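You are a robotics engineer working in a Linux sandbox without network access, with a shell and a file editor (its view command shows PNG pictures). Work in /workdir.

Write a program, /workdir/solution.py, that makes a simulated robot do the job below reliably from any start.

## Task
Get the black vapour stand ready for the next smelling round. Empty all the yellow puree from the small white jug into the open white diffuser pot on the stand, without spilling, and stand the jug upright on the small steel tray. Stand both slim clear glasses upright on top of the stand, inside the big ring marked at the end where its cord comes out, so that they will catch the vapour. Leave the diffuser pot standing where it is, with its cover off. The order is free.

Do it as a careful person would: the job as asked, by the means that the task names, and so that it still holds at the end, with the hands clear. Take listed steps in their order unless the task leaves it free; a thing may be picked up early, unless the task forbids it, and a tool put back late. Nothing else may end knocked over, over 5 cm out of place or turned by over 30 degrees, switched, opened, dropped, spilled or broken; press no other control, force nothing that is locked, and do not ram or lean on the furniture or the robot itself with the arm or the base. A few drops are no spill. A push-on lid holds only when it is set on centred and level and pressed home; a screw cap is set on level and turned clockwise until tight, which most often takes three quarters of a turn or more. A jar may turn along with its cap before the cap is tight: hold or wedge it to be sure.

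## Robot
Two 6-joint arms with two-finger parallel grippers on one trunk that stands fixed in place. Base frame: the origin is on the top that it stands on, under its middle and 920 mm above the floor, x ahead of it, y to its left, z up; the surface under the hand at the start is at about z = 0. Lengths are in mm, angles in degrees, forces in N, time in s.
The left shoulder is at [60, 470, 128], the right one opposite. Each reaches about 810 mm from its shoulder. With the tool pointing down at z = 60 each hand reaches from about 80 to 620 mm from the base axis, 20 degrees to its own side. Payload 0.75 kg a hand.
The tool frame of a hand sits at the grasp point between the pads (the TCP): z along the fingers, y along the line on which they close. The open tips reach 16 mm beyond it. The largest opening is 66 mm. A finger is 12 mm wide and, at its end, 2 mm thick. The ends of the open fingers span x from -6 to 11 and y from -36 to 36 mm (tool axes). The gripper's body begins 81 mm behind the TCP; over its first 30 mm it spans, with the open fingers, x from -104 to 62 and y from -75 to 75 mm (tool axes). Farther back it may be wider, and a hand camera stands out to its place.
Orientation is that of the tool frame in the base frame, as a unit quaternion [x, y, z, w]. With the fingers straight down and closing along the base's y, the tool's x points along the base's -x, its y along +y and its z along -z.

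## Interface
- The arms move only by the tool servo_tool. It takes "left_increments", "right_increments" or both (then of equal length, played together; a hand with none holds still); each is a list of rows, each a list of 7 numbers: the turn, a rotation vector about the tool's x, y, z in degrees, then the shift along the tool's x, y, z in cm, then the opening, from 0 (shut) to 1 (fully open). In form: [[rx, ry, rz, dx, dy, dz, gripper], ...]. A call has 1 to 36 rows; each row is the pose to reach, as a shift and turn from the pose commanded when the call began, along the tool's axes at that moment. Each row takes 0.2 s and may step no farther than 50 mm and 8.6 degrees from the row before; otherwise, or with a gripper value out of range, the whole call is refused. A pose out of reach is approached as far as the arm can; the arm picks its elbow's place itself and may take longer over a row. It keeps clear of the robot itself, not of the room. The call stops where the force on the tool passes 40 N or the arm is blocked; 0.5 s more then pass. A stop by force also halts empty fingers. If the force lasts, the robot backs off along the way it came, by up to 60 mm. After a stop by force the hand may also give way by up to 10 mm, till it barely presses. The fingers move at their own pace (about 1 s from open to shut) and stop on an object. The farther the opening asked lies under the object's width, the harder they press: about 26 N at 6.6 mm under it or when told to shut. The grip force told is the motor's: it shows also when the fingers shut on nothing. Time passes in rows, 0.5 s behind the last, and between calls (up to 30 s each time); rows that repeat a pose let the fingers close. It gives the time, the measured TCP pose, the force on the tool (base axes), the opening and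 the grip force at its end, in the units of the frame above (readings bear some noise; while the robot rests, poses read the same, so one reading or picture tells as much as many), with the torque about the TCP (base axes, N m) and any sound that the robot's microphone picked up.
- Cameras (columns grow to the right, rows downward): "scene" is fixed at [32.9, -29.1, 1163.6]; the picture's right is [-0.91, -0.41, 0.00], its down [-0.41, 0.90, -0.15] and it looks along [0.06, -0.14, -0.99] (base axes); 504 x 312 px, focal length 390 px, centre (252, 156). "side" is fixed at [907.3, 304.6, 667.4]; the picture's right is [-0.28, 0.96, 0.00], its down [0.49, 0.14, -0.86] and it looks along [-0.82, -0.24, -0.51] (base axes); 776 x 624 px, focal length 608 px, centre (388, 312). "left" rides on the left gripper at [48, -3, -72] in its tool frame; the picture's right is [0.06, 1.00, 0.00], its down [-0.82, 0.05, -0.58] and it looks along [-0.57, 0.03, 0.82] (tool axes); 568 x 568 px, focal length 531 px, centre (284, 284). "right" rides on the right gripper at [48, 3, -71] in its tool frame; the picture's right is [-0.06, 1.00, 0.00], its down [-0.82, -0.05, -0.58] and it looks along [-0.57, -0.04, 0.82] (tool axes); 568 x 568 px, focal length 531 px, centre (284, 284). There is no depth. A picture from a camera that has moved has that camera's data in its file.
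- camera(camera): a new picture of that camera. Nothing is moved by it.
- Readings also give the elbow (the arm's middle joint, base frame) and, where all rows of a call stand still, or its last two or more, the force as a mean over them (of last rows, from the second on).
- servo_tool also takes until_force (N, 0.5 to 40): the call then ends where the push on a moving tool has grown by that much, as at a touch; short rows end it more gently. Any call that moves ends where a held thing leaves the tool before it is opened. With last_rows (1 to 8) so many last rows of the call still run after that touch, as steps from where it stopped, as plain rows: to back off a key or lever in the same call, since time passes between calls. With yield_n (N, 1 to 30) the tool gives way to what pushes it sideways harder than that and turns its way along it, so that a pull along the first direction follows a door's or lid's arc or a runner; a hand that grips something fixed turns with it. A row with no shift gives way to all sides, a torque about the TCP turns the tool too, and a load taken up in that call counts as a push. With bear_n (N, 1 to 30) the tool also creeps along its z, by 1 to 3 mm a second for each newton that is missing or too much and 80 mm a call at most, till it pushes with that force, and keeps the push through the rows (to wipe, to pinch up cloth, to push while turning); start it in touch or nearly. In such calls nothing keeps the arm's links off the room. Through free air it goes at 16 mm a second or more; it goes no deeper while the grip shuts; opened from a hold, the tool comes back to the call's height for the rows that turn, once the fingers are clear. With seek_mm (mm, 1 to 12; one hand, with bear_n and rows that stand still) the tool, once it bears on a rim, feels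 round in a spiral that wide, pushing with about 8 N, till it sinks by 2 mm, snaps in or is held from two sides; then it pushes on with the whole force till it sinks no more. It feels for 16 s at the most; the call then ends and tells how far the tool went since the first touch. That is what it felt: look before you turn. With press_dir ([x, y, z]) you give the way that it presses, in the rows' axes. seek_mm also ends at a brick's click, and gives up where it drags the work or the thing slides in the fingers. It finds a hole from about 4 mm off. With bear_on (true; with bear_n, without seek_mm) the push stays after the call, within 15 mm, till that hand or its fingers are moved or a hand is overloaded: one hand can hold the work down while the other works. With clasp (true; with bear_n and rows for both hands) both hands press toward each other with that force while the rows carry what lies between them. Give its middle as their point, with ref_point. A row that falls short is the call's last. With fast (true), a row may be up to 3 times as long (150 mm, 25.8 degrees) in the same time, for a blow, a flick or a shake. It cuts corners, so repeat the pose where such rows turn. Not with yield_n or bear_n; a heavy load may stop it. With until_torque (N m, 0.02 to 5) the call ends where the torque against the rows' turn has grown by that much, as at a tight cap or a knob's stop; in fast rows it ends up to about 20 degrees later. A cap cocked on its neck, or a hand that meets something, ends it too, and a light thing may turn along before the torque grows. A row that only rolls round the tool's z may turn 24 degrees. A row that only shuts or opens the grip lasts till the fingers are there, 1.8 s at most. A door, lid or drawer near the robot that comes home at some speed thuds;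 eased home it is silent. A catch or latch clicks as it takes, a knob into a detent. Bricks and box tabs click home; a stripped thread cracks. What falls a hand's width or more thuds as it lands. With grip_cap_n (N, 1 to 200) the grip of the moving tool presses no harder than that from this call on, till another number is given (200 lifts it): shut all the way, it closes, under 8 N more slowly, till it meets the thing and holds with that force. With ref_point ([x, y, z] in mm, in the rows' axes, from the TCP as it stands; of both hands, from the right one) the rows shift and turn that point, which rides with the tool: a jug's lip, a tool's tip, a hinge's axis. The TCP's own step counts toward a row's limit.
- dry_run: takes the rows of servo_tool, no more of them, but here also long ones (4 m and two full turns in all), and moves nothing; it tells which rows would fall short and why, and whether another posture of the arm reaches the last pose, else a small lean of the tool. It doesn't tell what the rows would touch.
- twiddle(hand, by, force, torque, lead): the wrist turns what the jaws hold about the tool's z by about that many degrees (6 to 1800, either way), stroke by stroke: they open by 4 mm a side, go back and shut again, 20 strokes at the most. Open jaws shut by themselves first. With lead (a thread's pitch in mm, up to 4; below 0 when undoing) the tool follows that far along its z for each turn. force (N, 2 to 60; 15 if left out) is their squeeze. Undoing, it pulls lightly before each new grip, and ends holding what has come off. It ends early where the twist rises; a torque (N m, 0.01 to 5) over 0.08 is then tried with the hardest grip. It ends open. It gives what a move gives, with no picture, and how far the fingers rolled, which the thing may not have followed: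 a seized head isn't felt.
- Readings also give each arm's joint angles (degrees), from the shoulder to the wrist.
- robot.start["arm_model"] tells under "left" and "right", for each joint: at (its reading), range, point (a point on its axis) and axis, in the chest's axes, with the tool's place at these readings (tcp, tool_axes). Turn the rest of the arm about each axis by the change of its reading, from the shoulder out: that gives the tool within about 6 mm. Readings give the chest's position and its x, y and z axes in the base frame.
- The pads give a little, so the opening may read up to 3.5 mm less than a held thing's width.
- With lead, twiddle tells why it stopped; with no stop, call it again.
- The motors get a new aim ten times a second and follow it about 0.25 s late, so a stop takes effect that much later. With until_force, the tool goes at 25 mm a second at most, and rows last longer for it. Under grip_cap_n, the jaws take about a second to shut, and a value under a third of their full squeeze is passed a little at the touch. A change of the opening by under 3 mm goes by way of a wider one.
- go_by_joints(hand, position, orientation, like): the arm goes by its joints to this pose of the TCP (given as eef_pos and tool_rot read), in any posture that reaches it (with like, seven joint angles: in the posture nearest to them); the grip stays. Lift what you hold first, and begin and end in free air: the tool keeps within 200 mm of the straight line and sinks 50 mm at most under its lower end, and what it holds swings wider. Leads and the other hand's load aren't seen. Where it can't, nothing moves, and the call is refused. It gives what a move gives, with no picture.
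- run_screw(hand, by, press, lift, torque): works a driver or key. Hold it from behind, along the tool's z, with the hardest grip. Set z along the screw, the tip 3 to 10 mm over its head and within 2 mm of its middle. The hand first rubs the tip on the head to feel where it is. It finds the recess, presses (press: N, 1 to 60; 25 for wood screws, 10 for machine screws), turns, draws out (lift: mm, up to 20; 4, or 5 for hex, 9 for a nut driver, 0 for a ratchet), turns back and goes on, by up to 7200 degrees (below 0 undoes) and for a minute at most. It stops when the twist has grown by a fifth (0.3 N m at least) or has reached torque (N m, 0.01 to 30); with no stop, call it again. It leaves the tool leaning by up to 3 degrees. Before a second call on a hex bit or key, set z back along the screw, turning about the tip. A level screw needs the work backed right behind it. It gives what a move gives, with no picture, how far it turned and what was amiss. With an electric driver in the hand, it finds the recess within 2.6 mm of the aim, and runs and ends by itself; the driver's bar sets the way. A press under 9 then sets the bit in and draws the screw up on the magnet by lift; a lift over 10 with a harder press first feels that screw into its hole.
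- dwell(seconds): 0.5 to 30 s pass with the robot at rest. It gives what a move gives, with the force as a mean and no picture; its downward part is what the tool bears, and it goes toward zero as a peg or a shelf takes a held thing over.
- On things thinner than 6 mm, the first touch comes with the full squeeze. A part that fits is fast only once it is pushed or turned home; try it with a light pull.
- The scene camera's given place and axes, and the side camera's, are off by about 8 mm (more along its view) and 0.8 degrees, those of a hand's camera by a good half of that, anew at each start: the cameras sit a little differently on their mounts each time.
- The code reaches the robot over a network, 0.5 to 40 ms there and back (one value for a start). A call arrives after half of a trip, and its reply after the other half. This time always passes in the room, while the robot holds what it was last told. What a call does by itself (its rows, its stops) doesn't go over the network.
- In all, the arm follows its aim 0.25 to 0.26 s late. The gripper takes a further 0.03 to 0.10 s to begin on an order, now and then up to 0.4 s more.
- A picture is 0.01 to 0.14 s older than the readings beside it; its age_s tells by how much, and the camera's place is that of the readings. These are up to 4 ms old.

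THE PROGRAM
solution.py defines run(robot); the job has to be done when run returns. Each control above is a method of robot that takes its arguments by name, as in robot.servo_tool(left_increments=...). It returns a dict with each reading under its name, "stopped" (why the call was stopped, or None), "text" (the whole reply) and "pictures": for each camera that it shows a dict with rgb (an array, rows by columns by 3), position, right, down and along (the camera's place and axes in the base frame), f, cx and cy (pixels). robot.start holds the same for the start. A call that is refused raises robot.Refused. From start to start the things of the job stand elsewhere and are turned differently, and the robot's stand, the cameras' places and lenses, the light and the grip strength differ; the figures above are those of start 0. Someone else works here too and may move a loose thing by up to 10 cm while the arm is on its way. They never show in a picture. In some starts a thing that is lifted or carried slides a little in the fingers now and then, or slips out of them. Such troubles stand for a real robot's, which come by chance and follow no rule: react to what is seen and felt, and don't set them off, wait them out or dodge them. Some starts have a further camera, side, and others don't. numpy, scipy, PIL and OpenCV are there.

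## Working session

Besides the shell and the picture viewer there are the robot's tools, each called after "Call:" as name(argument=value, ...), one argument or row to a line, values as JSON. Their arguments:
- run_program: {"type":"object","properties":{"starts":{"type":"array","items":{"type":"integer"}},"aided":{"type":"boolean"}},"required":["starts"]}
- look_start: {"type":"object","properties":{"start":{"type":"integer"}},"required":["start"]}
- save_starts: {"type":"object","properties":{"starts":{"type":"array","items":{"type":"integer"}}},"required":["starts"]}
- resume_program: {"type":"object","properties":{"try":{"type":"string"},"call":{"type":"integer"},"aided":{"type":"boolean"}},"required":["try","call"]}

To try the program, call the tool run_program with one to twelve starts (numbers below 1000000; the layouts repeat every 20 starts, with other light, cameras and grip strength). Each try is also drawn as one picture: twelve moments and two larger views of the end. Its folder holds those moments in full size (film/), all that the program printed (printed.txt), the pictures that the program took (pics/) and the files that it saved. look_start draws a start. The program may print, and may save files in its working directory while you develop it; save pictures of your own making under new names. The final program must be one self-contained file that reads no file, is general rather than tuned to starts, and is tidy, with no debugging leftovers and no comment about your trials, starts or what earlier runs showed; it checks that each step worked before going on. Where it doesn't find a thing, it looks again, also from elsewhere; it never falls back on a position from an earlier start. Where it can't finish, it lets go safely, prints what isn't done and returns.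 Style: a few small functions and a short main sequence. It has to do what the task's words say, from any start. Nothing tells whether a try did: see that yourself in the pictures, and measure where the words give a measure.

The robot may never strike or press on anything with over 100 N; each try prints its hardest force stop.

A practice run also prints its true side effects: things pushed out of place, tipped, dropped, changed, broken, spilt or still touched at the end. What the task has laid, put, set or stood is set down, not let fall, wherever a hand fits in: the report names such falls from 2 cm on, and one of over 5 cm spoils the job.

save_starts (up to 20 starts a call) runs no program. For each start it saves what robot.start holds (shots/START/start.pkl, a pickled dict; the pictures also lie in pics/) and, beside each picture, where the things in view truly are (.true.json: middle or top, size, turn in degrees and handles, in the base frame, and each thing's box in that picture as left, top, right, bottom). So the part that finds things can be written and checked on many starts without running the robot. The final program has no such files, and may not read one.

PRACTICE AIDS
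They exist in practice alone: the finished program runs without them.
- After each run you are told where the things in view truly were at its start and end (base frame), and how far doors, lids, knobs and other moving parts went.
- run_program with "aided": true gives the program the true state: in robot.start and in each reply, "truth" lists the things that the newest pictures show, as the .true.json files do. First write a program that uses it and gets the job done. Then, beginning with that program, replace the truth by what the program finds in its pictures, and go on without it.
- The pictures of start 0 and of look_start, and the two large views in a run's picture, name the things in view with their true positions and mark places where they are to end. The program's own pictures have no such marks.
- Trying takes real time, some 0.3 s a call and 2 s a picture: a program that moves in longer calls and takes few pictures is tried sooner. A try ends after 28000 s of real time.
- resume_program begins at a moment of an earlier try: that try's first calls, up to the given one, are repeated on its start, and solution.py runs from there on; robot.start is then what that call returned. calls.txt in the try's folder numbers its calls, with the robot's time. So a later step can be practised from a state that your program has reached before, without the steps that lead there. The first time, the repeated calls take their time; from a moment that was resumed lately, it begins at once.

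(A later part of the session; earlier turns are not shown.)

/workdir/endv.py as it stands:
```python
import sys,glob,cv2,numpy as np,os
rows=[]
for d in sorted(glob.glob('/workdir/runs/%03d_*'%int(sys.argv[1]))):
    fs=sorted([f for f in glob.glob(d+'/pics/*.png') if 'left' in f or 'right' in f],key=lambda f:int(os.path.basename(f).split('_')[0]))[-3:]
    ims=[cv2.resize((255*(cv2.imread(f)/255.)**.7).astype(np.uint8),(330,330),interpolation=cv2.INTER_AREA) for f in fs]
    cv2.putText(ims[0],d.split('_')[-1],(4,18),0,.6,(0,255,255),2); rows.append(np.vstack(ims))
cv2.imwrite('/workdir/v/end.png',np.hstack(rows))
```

Call:
run_program(
  starts=[240,241,242,243,244,245,246,247,248,249],
)

```text
start 240: the program ran to its end; ended at 362 s after 318 calls; force stops 0; side effects: none; picture: runs/059_start240/film.png
truly, at the start (base frame, mm): milk jug middle [18.0, -255.0, 50.0], turned 13.0 degrees; mist diffuser middle [252.0, -87.0, 114.0], turned -13.0 degrees; catch tray top [252.0, -296.0, 4.0], turned 154.0 degrees; aroma glass middle [76.0, -63.0, 49.0], turned -143.0 degrees; second vapour ring top [296.0, -77.0, 75.0], turned -90.0 degrees; aroma glass middle [66.0, 105.0, 49.0], turned -176.0 degrees; pencil middle [280.0, 525.0, 4.0], turned -2.0 degrees; judge 3 score sheet middle [321.0, 675.0, 3.0]; judge 3 clipboard middle [330.0, 675.0, 7.0], turned -89.0 degrees; diffuser cover middle [480.0, 230.0, 52.0], turned -90.0 degrees; grinder catch tray middle [252.0, -296.0, 7.0], turned 154.0 degrees; black tasting cup middle [585.0, 406.0, 50.0], turned -90.0 degrees; judge 3 clipboard clip middle [450.0, 677.0, 8.0], turned to 1.2 degrees (shut 0.0, open 34.0); water test tube middle [590.0, 603.0, 54.0], turned -88.0 degrees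; water test tube middle [589.0, 631.0, 54.0], turned -88.0 degrees; lime syrup test tube middle [613.0, 604.0, 54.0], turned -88.0 degrees
truly, at the end (base frame, mm): milk jug middle [269.0, -291.0, 54.0], turned 20.0 degrees; mist diffuser middle [252.0, -87.0, 114.0], turned -13.0 degrees; aroma glass middle [327.0, -113.0, 124.0], turned 166.0 degrees; second vapour ring top [296.0, -77.0, 75.0], turned -90.0 degrees; aroma glass middle [330.0, -34.0, 124.0], turned 174.0 degrees; pencil middle [280.0, 525.0, 4.0], turned -2.0 degrees; black photo camera middle [275.0, -668.0, 56.0], turned -165.0 degrees; grinder catch tray middle [252.0, -296.0, 7.0], turned 154.0 degrees; judge 3 score sheet middle [321.0, 675.0, 3.0]; judge 3 clipboard middle [330.0, 675.0, 7.0], turned -89.0 degrees; diffuser cover middle [480.0, 230.0, 52.0], turned -90.0 degrees; black tasting cup middle [585.0, 406.0, 50.0], turned -90.0 degrees; judge 3 clipboard clip middle [450.0, 677.0, 8.0], turned to 1.2 degrees (shut 0.0, open 34.0); black tasting cup middle [610.0, -450.0, 50.0], turned -90.0 degrees; water test tube middle [590.0, 603.0, 54.0], turned -88.0 degrees; black vapour stand cord middle [456.0, -586.0, -48.0]
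truly, parts that move: judge 3 clipboard clip turns from 0 (shut) to 34 (open) degrees: 1.2 at the start, 1.2 to 1.2 on the way, 1.2 at the end; first mist switch turns from 0 (shut) to 50 (open) degrees: -0 at the start, -0 to -0 on the way, -0 at the end; second mist switch turns from 0 (shut) to 50 (open) degrees: -0 at the start, -0 to -0 on the way, -0 at the end
All done.

start 241: the program ran to its end; ended at 296 s after 276 calls; force stops 0; side effects: none; picture: runs/059_start241/film.png
truly, at the start (base frame, mm): milk jug middle [-6.0, -165.0, 50.0], turned -90.0 degrees; mist diffuser middle [259.0, -14.0, 114.0], turned -148.0 degrees; catch tray top [209.0, -333.0, 4.0], turned 2.0 degrees; aroma glass middle [73.0, 90.0, 49.0], turned -7.0 degrees; second vapour ring top [296.0, 23.0, 75.0], turned -90.0 degrees; aroma glass middle [59.0, 186.0, 49.0], turned -73.0 degrees; diffuser cover middle [480.0, 330.0, 52.0], turned -90.0 degrees; pencil middle [280.0, 625.0, 4.0], turned -2.0 degrees; black tasting cup middle [585.0, 506.0, 50.0], turned -90.0 degrees; pear juice test tube middle [592.0, 387.0, 54.0], turned -92.0 degrees; grinder catch tray middle [209.0, -333.0, 7.0], turned 2.0 degrees; water test tube middle [591.0, 359.0, 54.0], turned -92.0 degrees; water test tube middle [590.0, 332.0, 54.0], turned -92.0 degrees; cherry juice test tube middle [615.0, 386.0, 54.0], turned -92.0 degrees; lime syrup test tube middle [614.0, 358.0, 54.0], turned -92.0 degrees; lime syrup test tube middle [613.0, 331.0, 54.0], turned -92.0 degrees
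truly, at the end (base frame, mm): milk jug middle [215.0, -322.0, 54.0], turned 60.0 degrees; mist diffuser middle [259.0, -14.0, 114.0], turned -148.0 degrees; catch tray top [209.0, -333.0, 4.0], turned 2.0 degrees; aroma glass middle [293.0, 74.0, 124.0], turned 3.0 degrees; second vapour ring top [296.0, 23.0, 75.0], turned -90.0 degrees; aroma glass middle [350.0, 32.0, 124.0], turned -2.0 degrees; black photo camera middle [275.0, -568.0, 56.0], turned -165.0 degrees; diffuser cover middle [480.0, 330.0, 52.0], turned -90.0 degrees; pencil middle [280.0, 625.0, 4.0], turned -2.0 degrees; grinder catch tray middle [209.0, -333.0, 7.0], turned 2.0 degrees; black tasting cup middle [585.0, 506.0, 50.0], turned -90.0 degrees; pear juice test tube middle [592.0, 387.0, 54.0], turned -92.0 degrees; water test tube middle [591.0, 359.0, 54.0], turned -92.0 degrees; black vapour stand cord middle [456.0, -486.0, -48.0]; pear juice test tube middle [607.0, -496.0, 54.0], turned -91.0 degrees; water test tube middle [607.0, -524.0, 54.0], turned -91.0 degrees
truly, parts that move: second mist switch turns from 0 (shut) to 50 (open) degrees: -0 at the start, -0 to -0 on the way, -0 at the end; first mist switch turns from 0 (shut) to 50 (open) degrees: -0 at the start, -0 to -0 on the way, -0 at the end
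All done.

start 242: the program ran to its end; ended at 327 s after 303 calls; force stops 0; side effects: none; picture: runs/059_start242/film.png
truly, at the start (base frame, mm): milk jug middle [49.0, -176.0, 50.0], turned -89.0 degrees; mist diffuser middle [305.0, 78.0, 114.0], turned 165.0 degrees; catch tray top [253.0, -124.0, 4.0], turned -170.0 degrees; aroma glass middle [73.0, 82.0, 49.0], turned 17.0 degrees; second vapour ring top [296.0, 123.0, 75.0], turned -90.0 degrees; aroma glass middle [8.0, 261.0, 49.0], turned -163.0 degrees; black photo camera middle [275.0, -468.0, 56.0], turned -165.0 degrees; diffuser cover middle [480.0, 430.0, 52.0], turned -90.0 degrees; black vapour stand middle [296.0, 230.0, 43.0], turned -90.0 degrees; water test tube middle [591.0, 459.0, 54.0], turned -92.0 degrees; water test tube middle [590.0, 432.0, 54.0], turned -92.0 degrees; pear juice test tube middle [592.0, 487.0, 54.0], turned -92.0 degrees; water test tube middle [606.0, -451.0, 54.0], turned -91.0 degrees; water test tube middle [607.0, -424.0, 54.0], turned -91.0 degrees; black vapour stand cord middle [456.0, -386.0, -48.0]; lime syrup test tube middle [614.0, 458.0, 54.0], turned -92.0 degrees
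truly, at the end (base frame, mm): milk jug middle [241.0, -115.0, 54.0], turned 136.0 degrees; mist diffuser middle [305.0, 78.0, 114.0], turned 165.0 degrees; catch tray top [253.0, -124.0, 4.0], turned -170.0 degrees; aroma glass middle [350.0, 153.0, 124.0], turned 27.0 degrees; second vapour ring top [296.0, 123.0, 75.0], turned -90.0 degrees; aroma glass middle [253.0, 147.0, 124.0], turned -121.0 degrees; black photo camera middle [275.0, -468.0, 56.0], turned -165.0 degrees; diffuser cover middle [480.0, 430.0, 52.0], turned -90.0 degrees; black vapour stand middle [296.0, 230.0, 43.0], turned -90.0 degrees; water test tube middle [591.0, 459.0, 54.0], turned -92.0 degrees; water test tube middle [590.0, 432.0, 54.0], turned -92.0 degrees; pear juice test tube middle [592.0, 487.0, 54.0], turned -92.0 degrees; water test tube middle [606.0, -451.0, 54.0], turned -91.0 degrees; lime syrup test tube middle [614.0, 458.0, 54.0], turned -92.0 degrees; cherry juice test tube middle [615.0, 486.0, 54.0], turned -92.0 degrees; lime syrup test tube middle [613.0, 431.0, 54.0], turned -92.0 degrees
truly, parts that move: first mist switch turns from 0 (shut) to 50 (open) degrees: -0 at the start, -0 to -0 on the way, -0 at the end; second mist switch turns from 0 (shut) to 50 (open) degrees: -0 at the start, -0 to -0 on the way, -0 at the end
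stand the first glass in the ring: the left hand was stopped: stopped in row 8 (left hand): the held thing left the tool; the commanded pose is now the measured one
All done.

start 243: the program ran to its end; ended at 349 s after 311 calls; force stops 0; side effects: none; picture: runs/059_start243/film.png
truly, at the start (base frame, mm): milk jug middle [-5.0, -188.0, 50.0], turned -160.0 degrees; mist diffuser middle [249.0, 18.0, 114.0], turned 26.0 degrees; catch tray top [254.0, -196.0, 4.0], turned 68.0 degrees; aroma glass middle [94.0, 73.0, 49.0], turned 34.0 degrees; second vapour ring top [296.0, 73.0, 75.0], turned -90.0 degrees; aroma glass middle [75.0, 257.0, 49.0], turned 137.0 degrees; black photo camera middle [275.0, -518.0, 56.0], turned -165.0 degrees; diffuser cover middle [480.0, 380.0, 52.0], turned -90.0 degrees; pencil middle [280.0, 675.0, 4.0], turned -2.0 degrees; pear juice test tube middle [592.0, 437.0, 54.0], turned -92.0 degrees; water test tube middle [591.0, 409.0, 54.0], turned -92.0 degrees; water test tube middle [590.0, 382.0, 54.0], turned -92.0 degrees; black vapour stand cord middle [456.0, -436.0, -48.0]; black vapour stand middle [296.0, 180.0, 43.0], turned -90.0 degrees; water test tube middle [607.0, -474.0, 54.0], turned -91.0 degrees; water test tube middle [606.0, -501.0, 54.0], turned -91.0 degrees
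truly, at the end (base frame, mm): milk jug middle [247.0, -181.0, 54.0], turned 111.0 degrees; mist diffuser middle [249.0, 18.0, 114.0], turned 26.0 degrees; aroma glass middle [265.0, 108.0, 124.0], turned 43.0 degrees; second vapour ring top [296.0, 73.0, 75.0], turned -90.0 degrees; aroma glass middle [337.0, 97.0, 124.0], turned -152.0 degrees; black photo camera middle [275.0, -518.0, 56.0], turned -165.0 degrees; diffuser cover middle [480.0, 380.0, 52.0], turned -90.0 degrees; pencil middle [280.0, 675.0, 4.0], turned -2.0 degrees; pear juice test tube middle [592.0, 437.0, 54.0], turned -92.0 degrees; water test tube middle [591.0, 409.0, 54.0], turned -92.0 degrees; water test tube middle [590.0, 382.0, 54.0], turned -92.0 degrees; black vapour stand middle [296.0, 180.0, 43.0], turned -90.0 degrees; black vapour stand cord middle [456.0, -436.0, -48.0]; black tasting cup middle [585.0, 556.0, 50.0], turned -90.0 degrees; water test tube middle [606.0, -501.0, 54.0], turned -91.0 degrees; water test tube middle [607.0, -474.0, 54.0], turned -91.0 degrees
truly, parts that move: second mist switch turns from 0 (shut) to 50 (open) degrees: -0 at the start, -0 to -0 on the way, -0 at the end; first mist switch turns from 0 (shut) to 50 (open) degrees: -0 at the start, -0 to -0 on the way, -0 at the end
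All done.

start 244: the program ran to its end; ended at 330 s after 309 calls; force stops 0; side effects: none; picture: runs/059_start244/film.png
truly, at the start (base frame, mm): milk jug middle [56.0, -119.0, 50.0], turned 161.0 degrees; mist diffuser middle [356.0, 13.0, 114.0], turned -64.0 degrees; catch tray top [256.0, -149.0, 4.0], turned 68.0 degrees; aroma glass middle [88.0, 17.0, 49.0], turned 2.0 degrees; second vapour ring top [296.0, 73.0, 75.0], turned -90.0 degrees; aroma glass middle [89.0, 96.0, 49.0], turned -54.0 degrees; black photo camera middle [275.0, -518.0, 56.0], turned -165.0 degrees; diffuser cover middle [480.0, 380.0, 52.0], turned -90.0 degrees; first mist switch middle [187.0, 280.0, 30.0], turned to -0.0 degrees (shut 0.0, open 50.0); pencil middle [280.0, 675.0, 4.0], turned -2.0 degrees; pear juice test tube middle [592.0, 437.0, 54.0], turned -92.0 degrees; water test tube middle [591.0, 409.0, 54.0], turned -92.0 degrees; water test tube middle [590.0, 382.0, 54.0], turned -92.0 degrees; black vapour stand cord middle [456.0, -436.0, -48.0]; black vapour stand middle [296.0, 180.0, 43.0], turned -90.0 degrees; water test tube middle [607.0, -474.0, 54.0], turned -91.0 degrees
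truly, at the end (base frame, mm): milk jug middle [247.0, -140.0, 54.0], turned 129.0 degrees; mist diffuser middle [356.0, 13.0, 114.0], turned -64.0 degrees; catch tray top [256.0, -149.0, 4.0], turned 68.0 degrees; aroma glass middle [254.0, 49.0, 124.0], turned 32.0 degrees; second vapour ring top [296.0, 73.0, 75.0], turned -90.0 degrees; aroma glass middle [278.0, 119.0, 124.0], turned -63.0 degrees; black photo camera middle [275.0, -518.0, 56.0], turned -165.0 degrees; diffuser cover middle [480.0, 380.0, 52.0], turned -90.0 degrees; first mist switch middle [187.0, 280.0, 30.0], turned to -0.0 degrees (shut 0.0, open 50.0); pencil middle [280.0, 675.0, 4.0], turned -2.0 degrees; pear juice test tube middle [592.0, 437.0, 54.0], turned -92.0 degrees; black vapour stand cord middle [456.0, -436.0, -48.0]; water test tube middle [591.0, 409.0, 54.0], turned -92.0 degrees; water test tube middle [607.0, -474.0, 54.0], turned -91.0 degrees; water test tube middle [606.0, -501.0, 54.0], turned -91.0 degrees; pear juice test tube middle [607.0, -446.0, 54.0], turned -91.0 degrees
truly, parts that move: first mist switch turns from 0 (shut) to 50 (open) degrees: -0 at the start, -0 to -0 on the way, -0 at the end; second mist switch turns from 0 (shut) to 50 (open) degrees: -0 at the start, -0 to -0 on the way, -0 at the end
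All done.

start 245: the program ran to its end; ended at 303 s after 269 calls; force stops 0; side effects: none; picture: runs/059_start245/film.png
truly, at the start (base frame, mm): milk jug middle [95.0, -235.0, 50.0], turned 134.0 degrees; mist diffuser middle [302.0, 153.0, 114.0], turned 146.0 degrees; catch tray top [261.0, -219.0, 4.0], turned 177.0 degrees; aroma glass middle [103.0, 28.0, 49.0], turned -72.0 degrees; second vapour ring top [296.0, 73.0, 75.0], turned -90.0 degrees; aroma glass middle [31.0, 112.0, 49.0], turned 115.0 degrees; black photo camera middle [275.0, -518.0, 56.0], turned -165.0 degrees; diffuser cover middle [480.0, 380.0, 52.0], turned -90.0 degrees; first mist switch middle [187.0, 280.0, 30.0], turned to -0.0 degrees (shut 0.0, open 50.0); pencil middle [280.0, 675.0, 4.0], turned -2.0 degrees; pear juice test tube middle [592.0, 437.0, 54.0], turned -92.0 degrees; water test tube middle [591.0, 409.0, 54.0], turned -92.0 degrees; black vapour stand middle [296.0, 180.0, 43.0], turned -90.0 degrees; water test tube middle [590.0, 382.0, 54.0], turned -92.0 degrees; black vapour stand cord middle [456.0, -436.0, -48.0]; water test tube middle [607.0, -474.0, 54.0], turned -91.0 degrees
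truly, at the end (base frame, mm): milk jug middle [244.0, -209.0, 54.0], turned 128.0 degrees; mist diffuser middle [302.0, 153.0, 114.0], turned 146.0 degrees; catch tray top [261.0, -219.0, 4.0], turned 177.0 degrees; aroma glass middle [340.0, 84.0, 124.0], turned -81.0 degrees; second vapour ring top [296.0, 73.0, 75.0], turned -90.0 degrees; aroma glass middle [248.0, 66.0, 124.0], turned 121.0 degrees; black photo camera middle [275.0, -518.0, 56.0], turned -165.0 degrees; diffuser cover middle [480.0, 380.0, 52.0], turned -90.0 degrees; first mist switch middle [187.0, 280.0, 30.0], turned to -0.0 degrees (shut 0.0, open 50.0); pencil middle [280.0, 675.0, 4.0], turned -2.0 degrees; pear juice test tube middle [592.0, 437.0, 54.0], turned -92.0 degrees; water test tube middle [591.0, 409.0, 54.0], turned -92.0 degrees; water test tube middle [590.0, 382.0, 54.0], turned -92.0 degrees; black vapour stand cord middle [456.0, -436.0, -48.0]; black tasting cup middle [585.0, 556.0, 50.0], turned -90.0 degrees; water test tube middle [607.0, -474.0, 54.0], turned -91.0 degrees
truly, parts that move: first mist switch turns from 0 (shut) to 50 (open) degrees: -0 at the start, -0 to -0 on the way, -0 at the end; second mist switch turns from 0 (shut) to 50 (open) degrees: -0 at the start, -0 to -0 on the way, -0 at the end
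All done.

start 246: the program ran to its end; ended at 321 s after 297 calls; force stops 0; side effects: none; picture: runs/059_start246/film.png
truly, at the start (base frame, mm): milk jug middle [135.0, -265.0, 50.0], turned -97.0 degrees; mist diffuser middle [295.0, -41.0, 114.0], turned 112.0 degrees; catch tray top [260.0, -260.0, 4.0], turned -90.0 degrees; aroma glass middle [149.0, -74.0, 49.0], turned 101.0 degrees; second vapour ring top [296.0, -27.0, 75.0], turned -90.0 degrees; aroma glass middle [133.0, 128.0, 49.0], turned -111.0 degrees; pencil middle [280.0, 575.0, 4.0], turned -2.0 degrees; diffuser cover middle [480.0, 280.0, 52.0], turned -90.0 degrees; grinder catch tray middle [260.0, -260.0, 7.0], turned -90.0 degrees; black tasting cup middle [585.0, 456.0, 50.0], turned -90.0 degrees; judge 3 score sheet middle [321.0, 725.0, 3.0]; judge 3 clipboard middle [330.0, 725.0, 7.0], turned -89.0 degrees; pear juice test tube middle [592.0, 337.0, 54.0], turned -92.0 degrees; water test tube middle [591.0, 309.0, 54.0], turned -92.0 degrees; cherry juice test tube middle [615.0, 336.0, 54.0], turned -92.0 degrees; judge 3 clipboard clip middle [450.0, 727.0, 8.0], turned to 1.2 degrees (shut 0.0, open 34.0)
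truly, at the end (base frame, mm): milk jug middle [253.0, -247.0, 54.0], turned 108.0 degrees; mist diffuser middle [295.0, -41.0, 114.0], turned 112.0 degrees; catch tray top [260.0, -260.0, 4.0], turned -90.0 degrees; aroma glass middle [238.0, 3.0, 124.0], turned 93.0 degrees; second vapour ring top [296.0, -27.0, 75.0], turned -90.0 degrees; aroma glass middle [314.0, 35.0, 124.0], turned 161.0 degrees; black photo camera middle [275.0, -618.0, 56.0], turned -165.0 degrees; pencil middle [280.0, 575.0, 4.0], turned -2.0 degrees; diffuser cover middle [480.0, 280.0, 52.0], turned -90.0 degrees; grinder catch tray middle [260.0, -260.0, 7.0], turned -90.0 degrees; black tasting cup middle [585.0, 456.0, 50.0], turned -90.0 degrees; judge 3 score sheet middle [321.0, 725.0, 3.0]; judge 3 clipboard middle [330.0, 725.0, 7.0], turned -89.0 degrees; black vapour stand cord middle [456.0, -536.0, -48.0]; pear juice test tube middle [592.0, 337.0, 54.0], turned -92.0 degrees; pear juice test tube middle [607.0, -546.0, 54.0], turned -91.0 degrees
truly, parts that move: judge 3 clipboard clip turns from 0 (shut) to 34 (open) degrees: 1.2 at the start, 1.2 to 1.2 on the way, 1.2 at the end; first mist switch turns from 0 (shut) to 50 (open) degrees: -0 at the start, -0 to -0 on the way, -0 at the end; second mist switch turns from 0 (shut) to 50 (open) degrees: -0 at the start, -0 to -0 on the way, -0 at the end
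All done.

start 247: the program ran to its end; ended at 331 s after 299 calls; force stops 0; side effects: none; picture: runs/059_start247/film.png
truly, at the start (base frame, mm): milk jug middle [43.0, 239.0, 50.0], turned -99.0 degrees; mist diffuser middle [-150.0, 129.0, 114.0], turned 121.0 degrees; catch tray top [-157.0, 366.0, 4.0], turned 169.0 degrees; aroma glass middle [10.0, 135.0, 49.0], turned 140.0 degrees; second vapour ring top [-196.0, 77.0, 75.0], turned 90.0 degrees; aroma glass middle [98.0, 70.0, 49.0], turned -67.0 degrees
truly, at the end (base frame, mm): milk jug middle [-157.0, 349.0, 54.0], turned -99.0 degrees; mist diffuser middle [-150.0, 129.0, 114.0], turned 121.0 degrees; catch tray top [-157.0, 366.0, 4.0], turned 169.0 degrees; aroma glass middle [-184.0, 51.0, 124.0], turned 131.0 degrees; second vapour ring top [-196.0, 77.0, 75.0], turned 90.0 degrees; aroma glass middle [-234.0, 106.0, 124.0], turned -116.0 degrees
truly, parts that move: second mist switch turns from 0 (shut) to 50 (open) degrees: -0 at the start, -0 to -0 on the way, -0 at the end; first mist switch turns from 0 (shut) to 50 (open) degrees: -0 at the start, -0 to -0 on the way, -0 at the end
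All done.

start 248: the program ran to its end; ended at 315 s after 293 calls; force stops 0; side effects: none; picture: runs/059_start248/film.png
truly, at the start (base frame, mm): milk jug middle [86.0, -180.0, 50.0], turned -135.0 degrees; mist diffuser middle [263.0, 169.0, 114.0], turned -152.0 degrees; catch tray top [259.0, -122.0, 4.0], turned -112.0 degrees; aroma glass middle [69.0, 106.0, 49.0], turned -176.0 degrees; second vapour ring top [296.0, 123.0, 75.0], turned -90.0 degrees; aroma glass middle [-3.0, 246.0, 49.0], turned 146.0 degrees; black photo camera middle [275.0, -468.0, 56.0], turned -165.0 degrees; diffuser cover middle [480.0, 430.0, 52.0], turned -90.0 degrees; black vapour stand middle [296.0, 230.0, 43.0], turned -90.0 degrees; water test tube middle [591.0, 459.0, 54.0], turned -92.0 degrees; pear juice test tube middle [592.0, 487.0, 54.0], turned -92.0 degrees; water test tube middle [590.0, 432.0, 54.0], turned -92.0 degrees; water test tube middle [606.0, -451.0, 54.0], turned -91.0 degrees; water test tube middle [607.0, -424.0, 54.0], turned -91.0 degrees; pencil middle [280.0, 725.0, 4.0], turned -2.0 degrees; black vapour stand cord middle [456.0, -386.0, -48.0]
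truly, at the end (base frame, mm): milk jug middle [249.0, -109.0, 54.0], turned 120.0 degrees; mist diffuser middle [263.0, 169.0, 114.0], turned -152.0 degrees; aroma glass middle [264.0, 86.0, 124.0], turned -166.0 degrees; second vapour ring top [296.0, 123.0, 75.0], turned -90.0 degrees; aroma glass middle [340.0, 117.0, 124.0], turned -123.0 degrees; black photo camera middle [275.0, -468.0, 56.0], turned -165.0 degrees; diffuser cover middle [480.0, 430.0, 52.0], turned -90.0 degrees; black vapour stand middle [296.0, 230.0, 43.0], turned -90.0 degrees; water test tube middle [591.0, 459.0, 54.0], turned -92.0 degrees; water test tube middle [590.0, 432.0, 54.0], turned -92.0 degrees; pear juice test tube middle [592.0, 487.0, 54.0], turned -92.0 degrees; water test tube middle [606.0, -451.0, 54.0], turned -91.0 degrees; water test tube middle [607.0, -424.0, 54.0], turned -91.0 degrees; black vapour stand cord middle [456.0, -386.0, -48.0]; pear juice test tube middle [607.0, -396.0, 54.0], turned -91.0 degrees; pencil middle [280.0, 725.0, 4.0], turned -2.0 degrees
truly, parts that move: first mist switch turns from 0 (shut) to 50 (open) degrees: -0 at the start, -0 to -0 on the way, -0 at the end; second mist switch turns from 0 (shut) to 50 (open) degrees: -0 at the start, -0 to -0 on the way, -0 at the end
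All done.

start 249: the program ran to its end; ended at 325 s after 296 calls; force stops 0; side effects: none; picture: runs/059_start249/film.png
truly, at the start (base frame, mm): milk jug middle [151.0, -268.0, 50.0], turned -88.0 degrees; mist diffuser middle [288.0, 58.0, 114.0], turned -42.0 degrees; catch tray top [272.0, -256.0, 4.0], turned 93.0 degrees; aroma glass middle [98.0, 60.0, 49.0], turned -79.0 degrees; aroma glass middle [136.0, 218.0, 49.0], turned 111.0 degrees; black photo camera middle [275.0, -568.0, 56.0], turned -165.0 degrees; diffuser cover middle [480.0, 330.0, 52.0], turned -90.0 degrees; pencil middle [280.0, 625.0, 4.0], turned -2.0 degrees; grinder catch tray middle [272.0, -256.0, 7.0], turned 93.0 degrees; black tasting cup middle [585.0, 506.0, 50.0], turned -90.0 degrees; black vapour stand cord middle [456.0, -486.0, -48.0]; pear juice test tube middle [592.0, 387.0, 54.0], turned -92.0 degrees; pear juice test tube middle [607.0, -496.0, 54.0], turned -91.0 degrees; water test tube middle [607.0, -524.0, 54.0], turned -91.0 degrees; water test tube middle [591.0, 359.0, 54.0], turned -92.0 degrees; water test tube middle [606.0, -551.0, 54.0], turned -91.0 degrees
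truly, at the end (base frame, mm): milk jug middle [266.0, -241.0, 54.0], turned 112.0 degrees; mist diffuser middle [288.0, 58.0, 114.0], turned -42.0 degrees; aroma glass middle [357.0, 37.0, 124.0], turned -30.0 degrees; aroma glass middle [279.0, -19.0, 124.0], turned 61.0 degrees; black photo camera middle [275.0, -568.0, 56.0], turned -165.0 degrees; diffuser cover middle [480.0, 330.0, 52.0], turned -90.0 degrees; pencil middle [280.0, 625.0, 4.0], turned -2.0 degrees; grinder catch tray middle [272.0, -256.0, 7.0], turned 93.0 degrees; black tasting cup middle [585.0, 506.0, 50.0], turned -90.0 degrees; black vapour stand cord middle [456.0, -486.0, -48.0]; pear juice test tube middle [607.0, -496.0, 54.0], turned -91.0 degrees; pear juice test tube middle [592.0, 387.0, 54.0], turned -92.0 degrees; water test tube middle [607.0, -524.0, 54.0], turned -91.0 degrees; water test tube middle [591.0, 359.0, 54.0], turned -92.0 degrees; water test tube middle [606.0, -551.0, 54.0], turned -91.0 degrees; water test tube middle [590.0, 332.0, 54.0], turned -92.0 degrees
truly, parts that move: first mist switch turns from 0 (shut) to 50 (open) degrees: -0 at the start, -0 to -0 on the way, -0 at the end; second mist switch turns from 0 (shut) to 50 (open) degrees: -0 at the start, -0 to -0 on the way, -0 at the end
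All done.
```

```bash
cd /workdir && sed -i 's/(330,330)/(200,200) if len(sys.argv)>2 else (330,330)/' endv.py && python3 endv.py 59 && python3 -c "
import cv2,numpy as np
a=cv2.imread('v/end.png'); w=a.shape[1]//2; cv2.imwrite('v/end.png',cv2.resize(np.vstack([a[:,:w],a[:,w:]]),None,fx=.85,fy=.85,interpolation=cv2.INTER_AREA))"; grep -n -i -E "left the tool|thud|stopped" runs/059_start242/calls.txt | head
```

```text
(no output)
```

View /workdir/v/end.png

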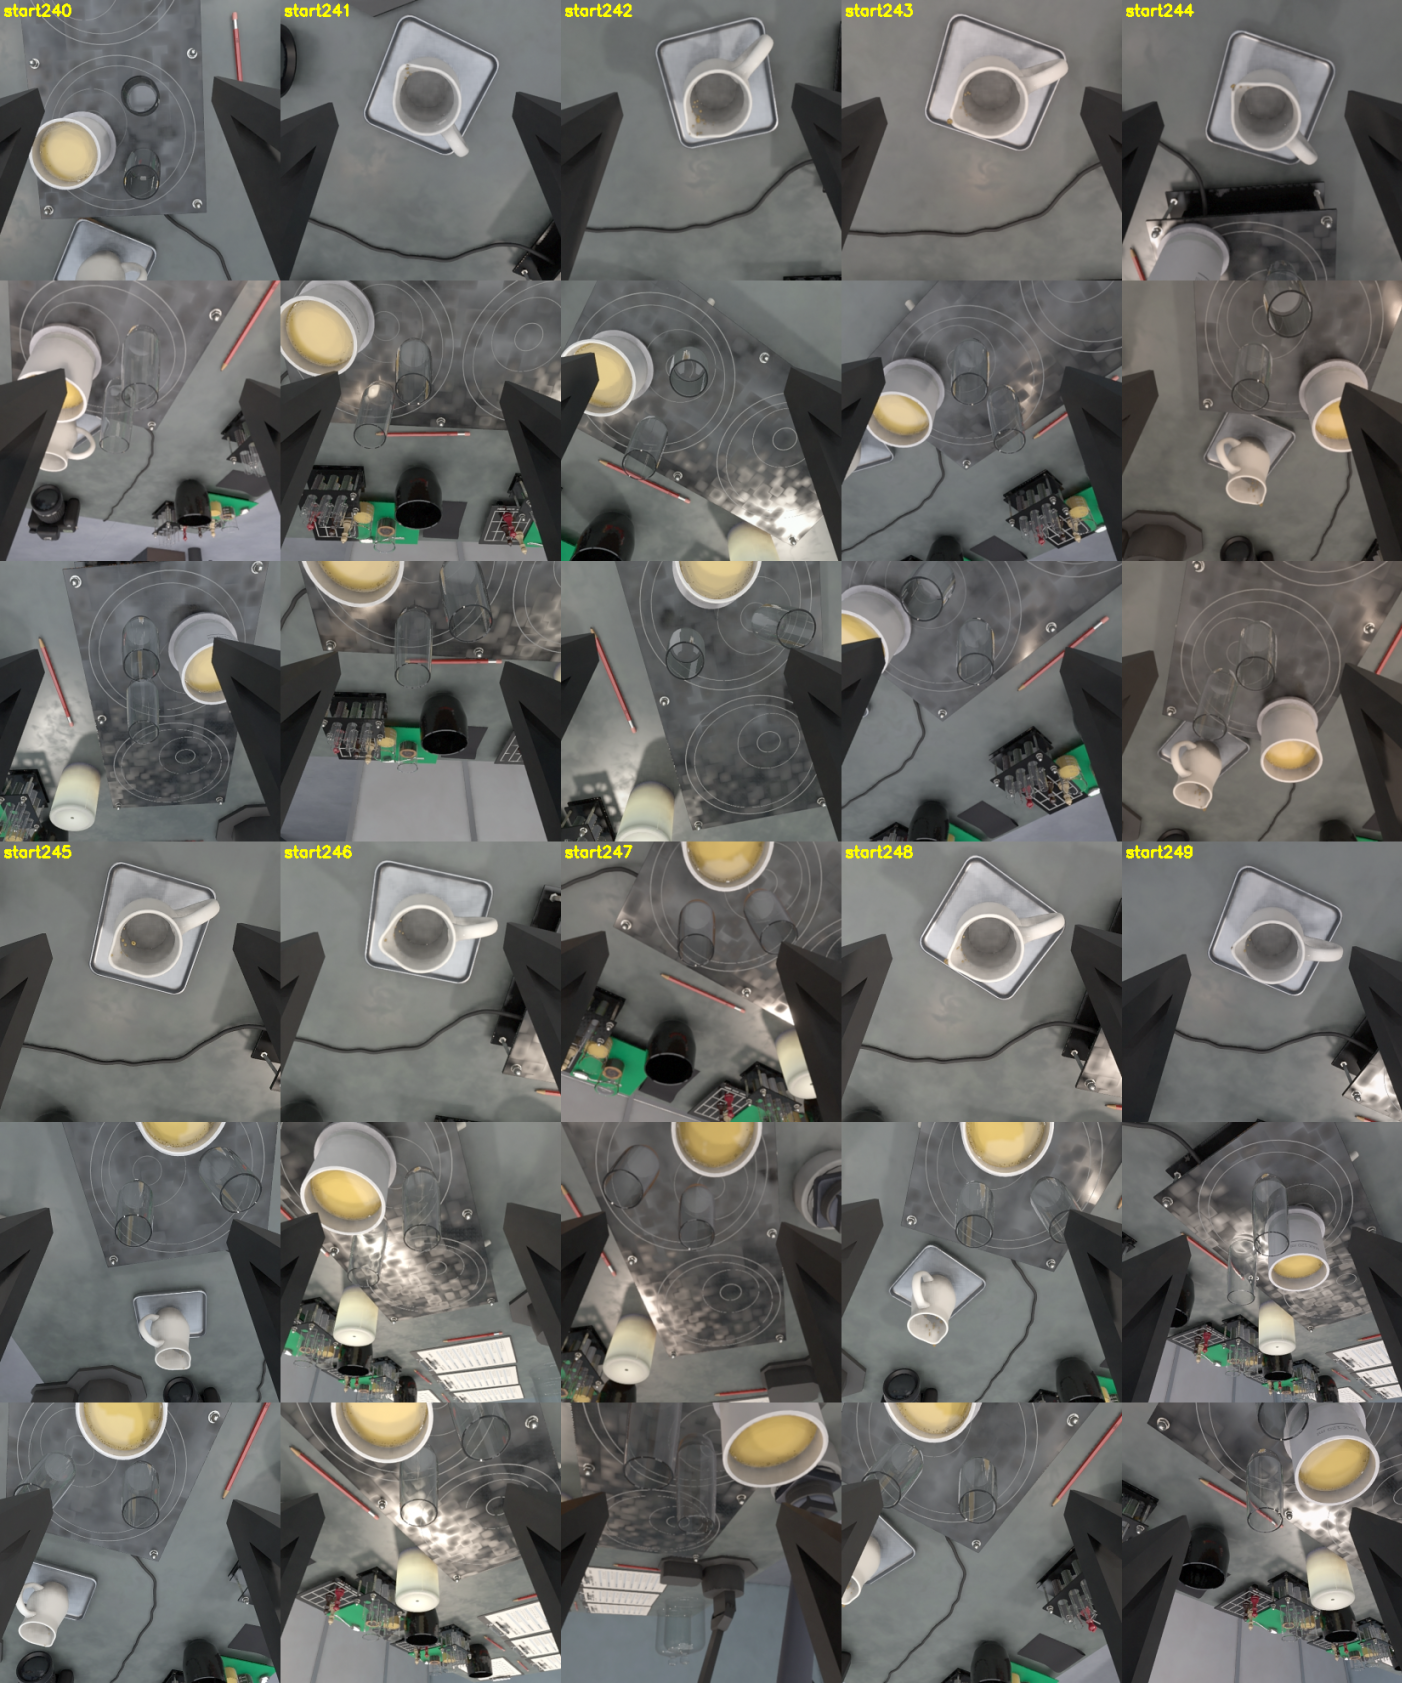

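View /workdir/runs/059_start242/film.png

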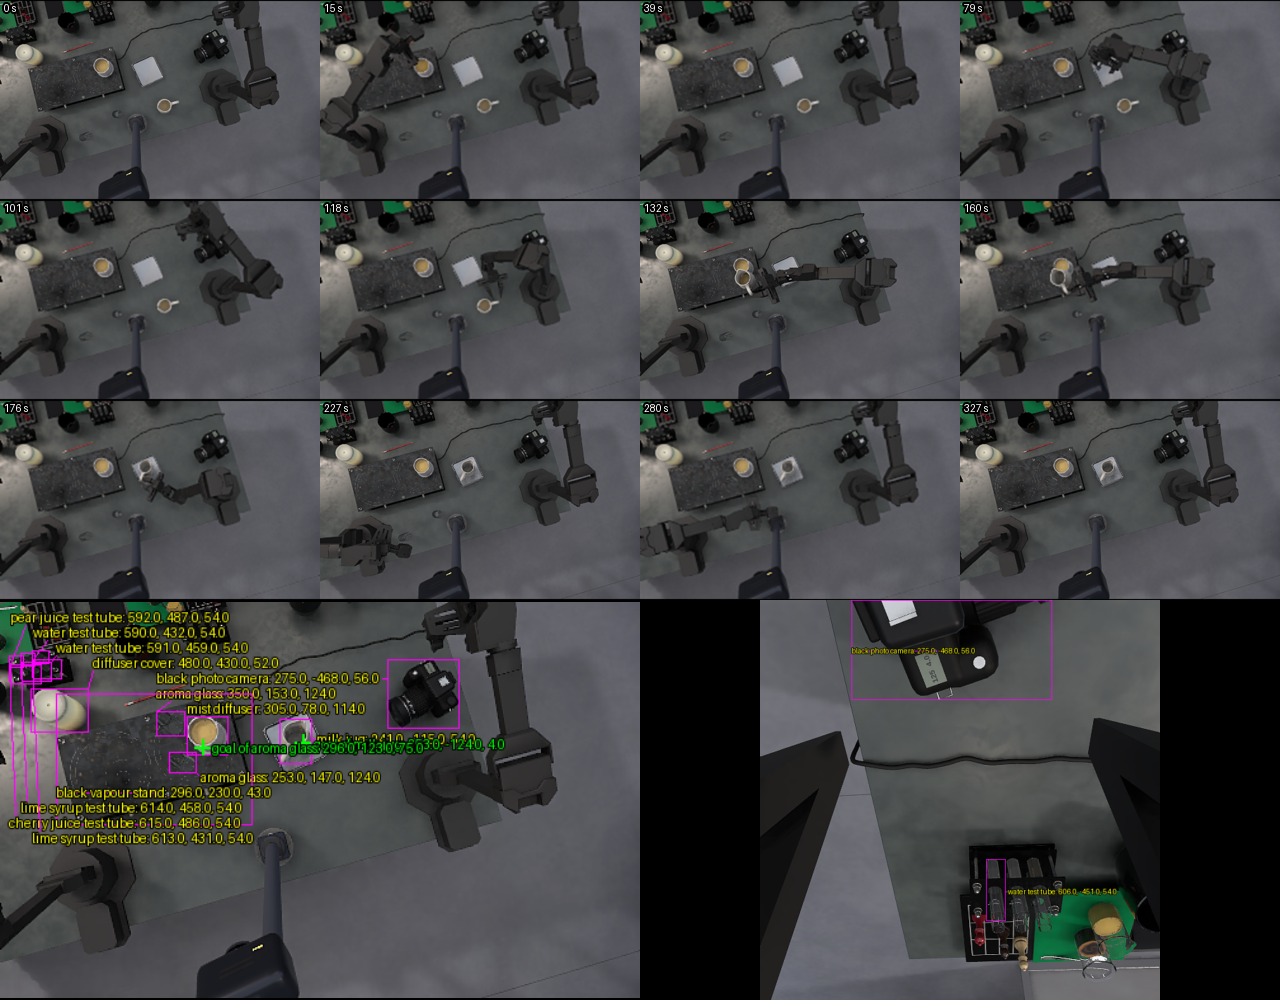

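```bash
cd /workdir && cmp solution.py old/solution_v16_final.py && wc -l solution.py && cat endv.py
```

```text
1388 solution.py
import sys,glob,cv2,numpy as np,os
rows=[]
for d in sorted(glob.glob('/workdir/runs/%03d_*'%int(sys.argv[1]))):
    fs=sorted([f for f in glob.glob(d+'/pics/*.png') if 'left' in f or 'right' in f],key=lambda f:int(os.path.basename(f).split('_')[0]))[-3:]
    ims=[cv2.resize((255*(cv2.imread(f)/255.)**.7).astype(np.uint8),(200,200) if len(sys.argv)>2 else (330,330),interpolation=cv2.INTER_AREA) for f in fs]
    cv2.putText(ims[0],d.split('_')[-1],(4,18),0,.6,(0,255,255),2); rows.append(np.vstack(ims))
cv2.imwrite('/workdir/v/end.png',np.hstack(rows))
```

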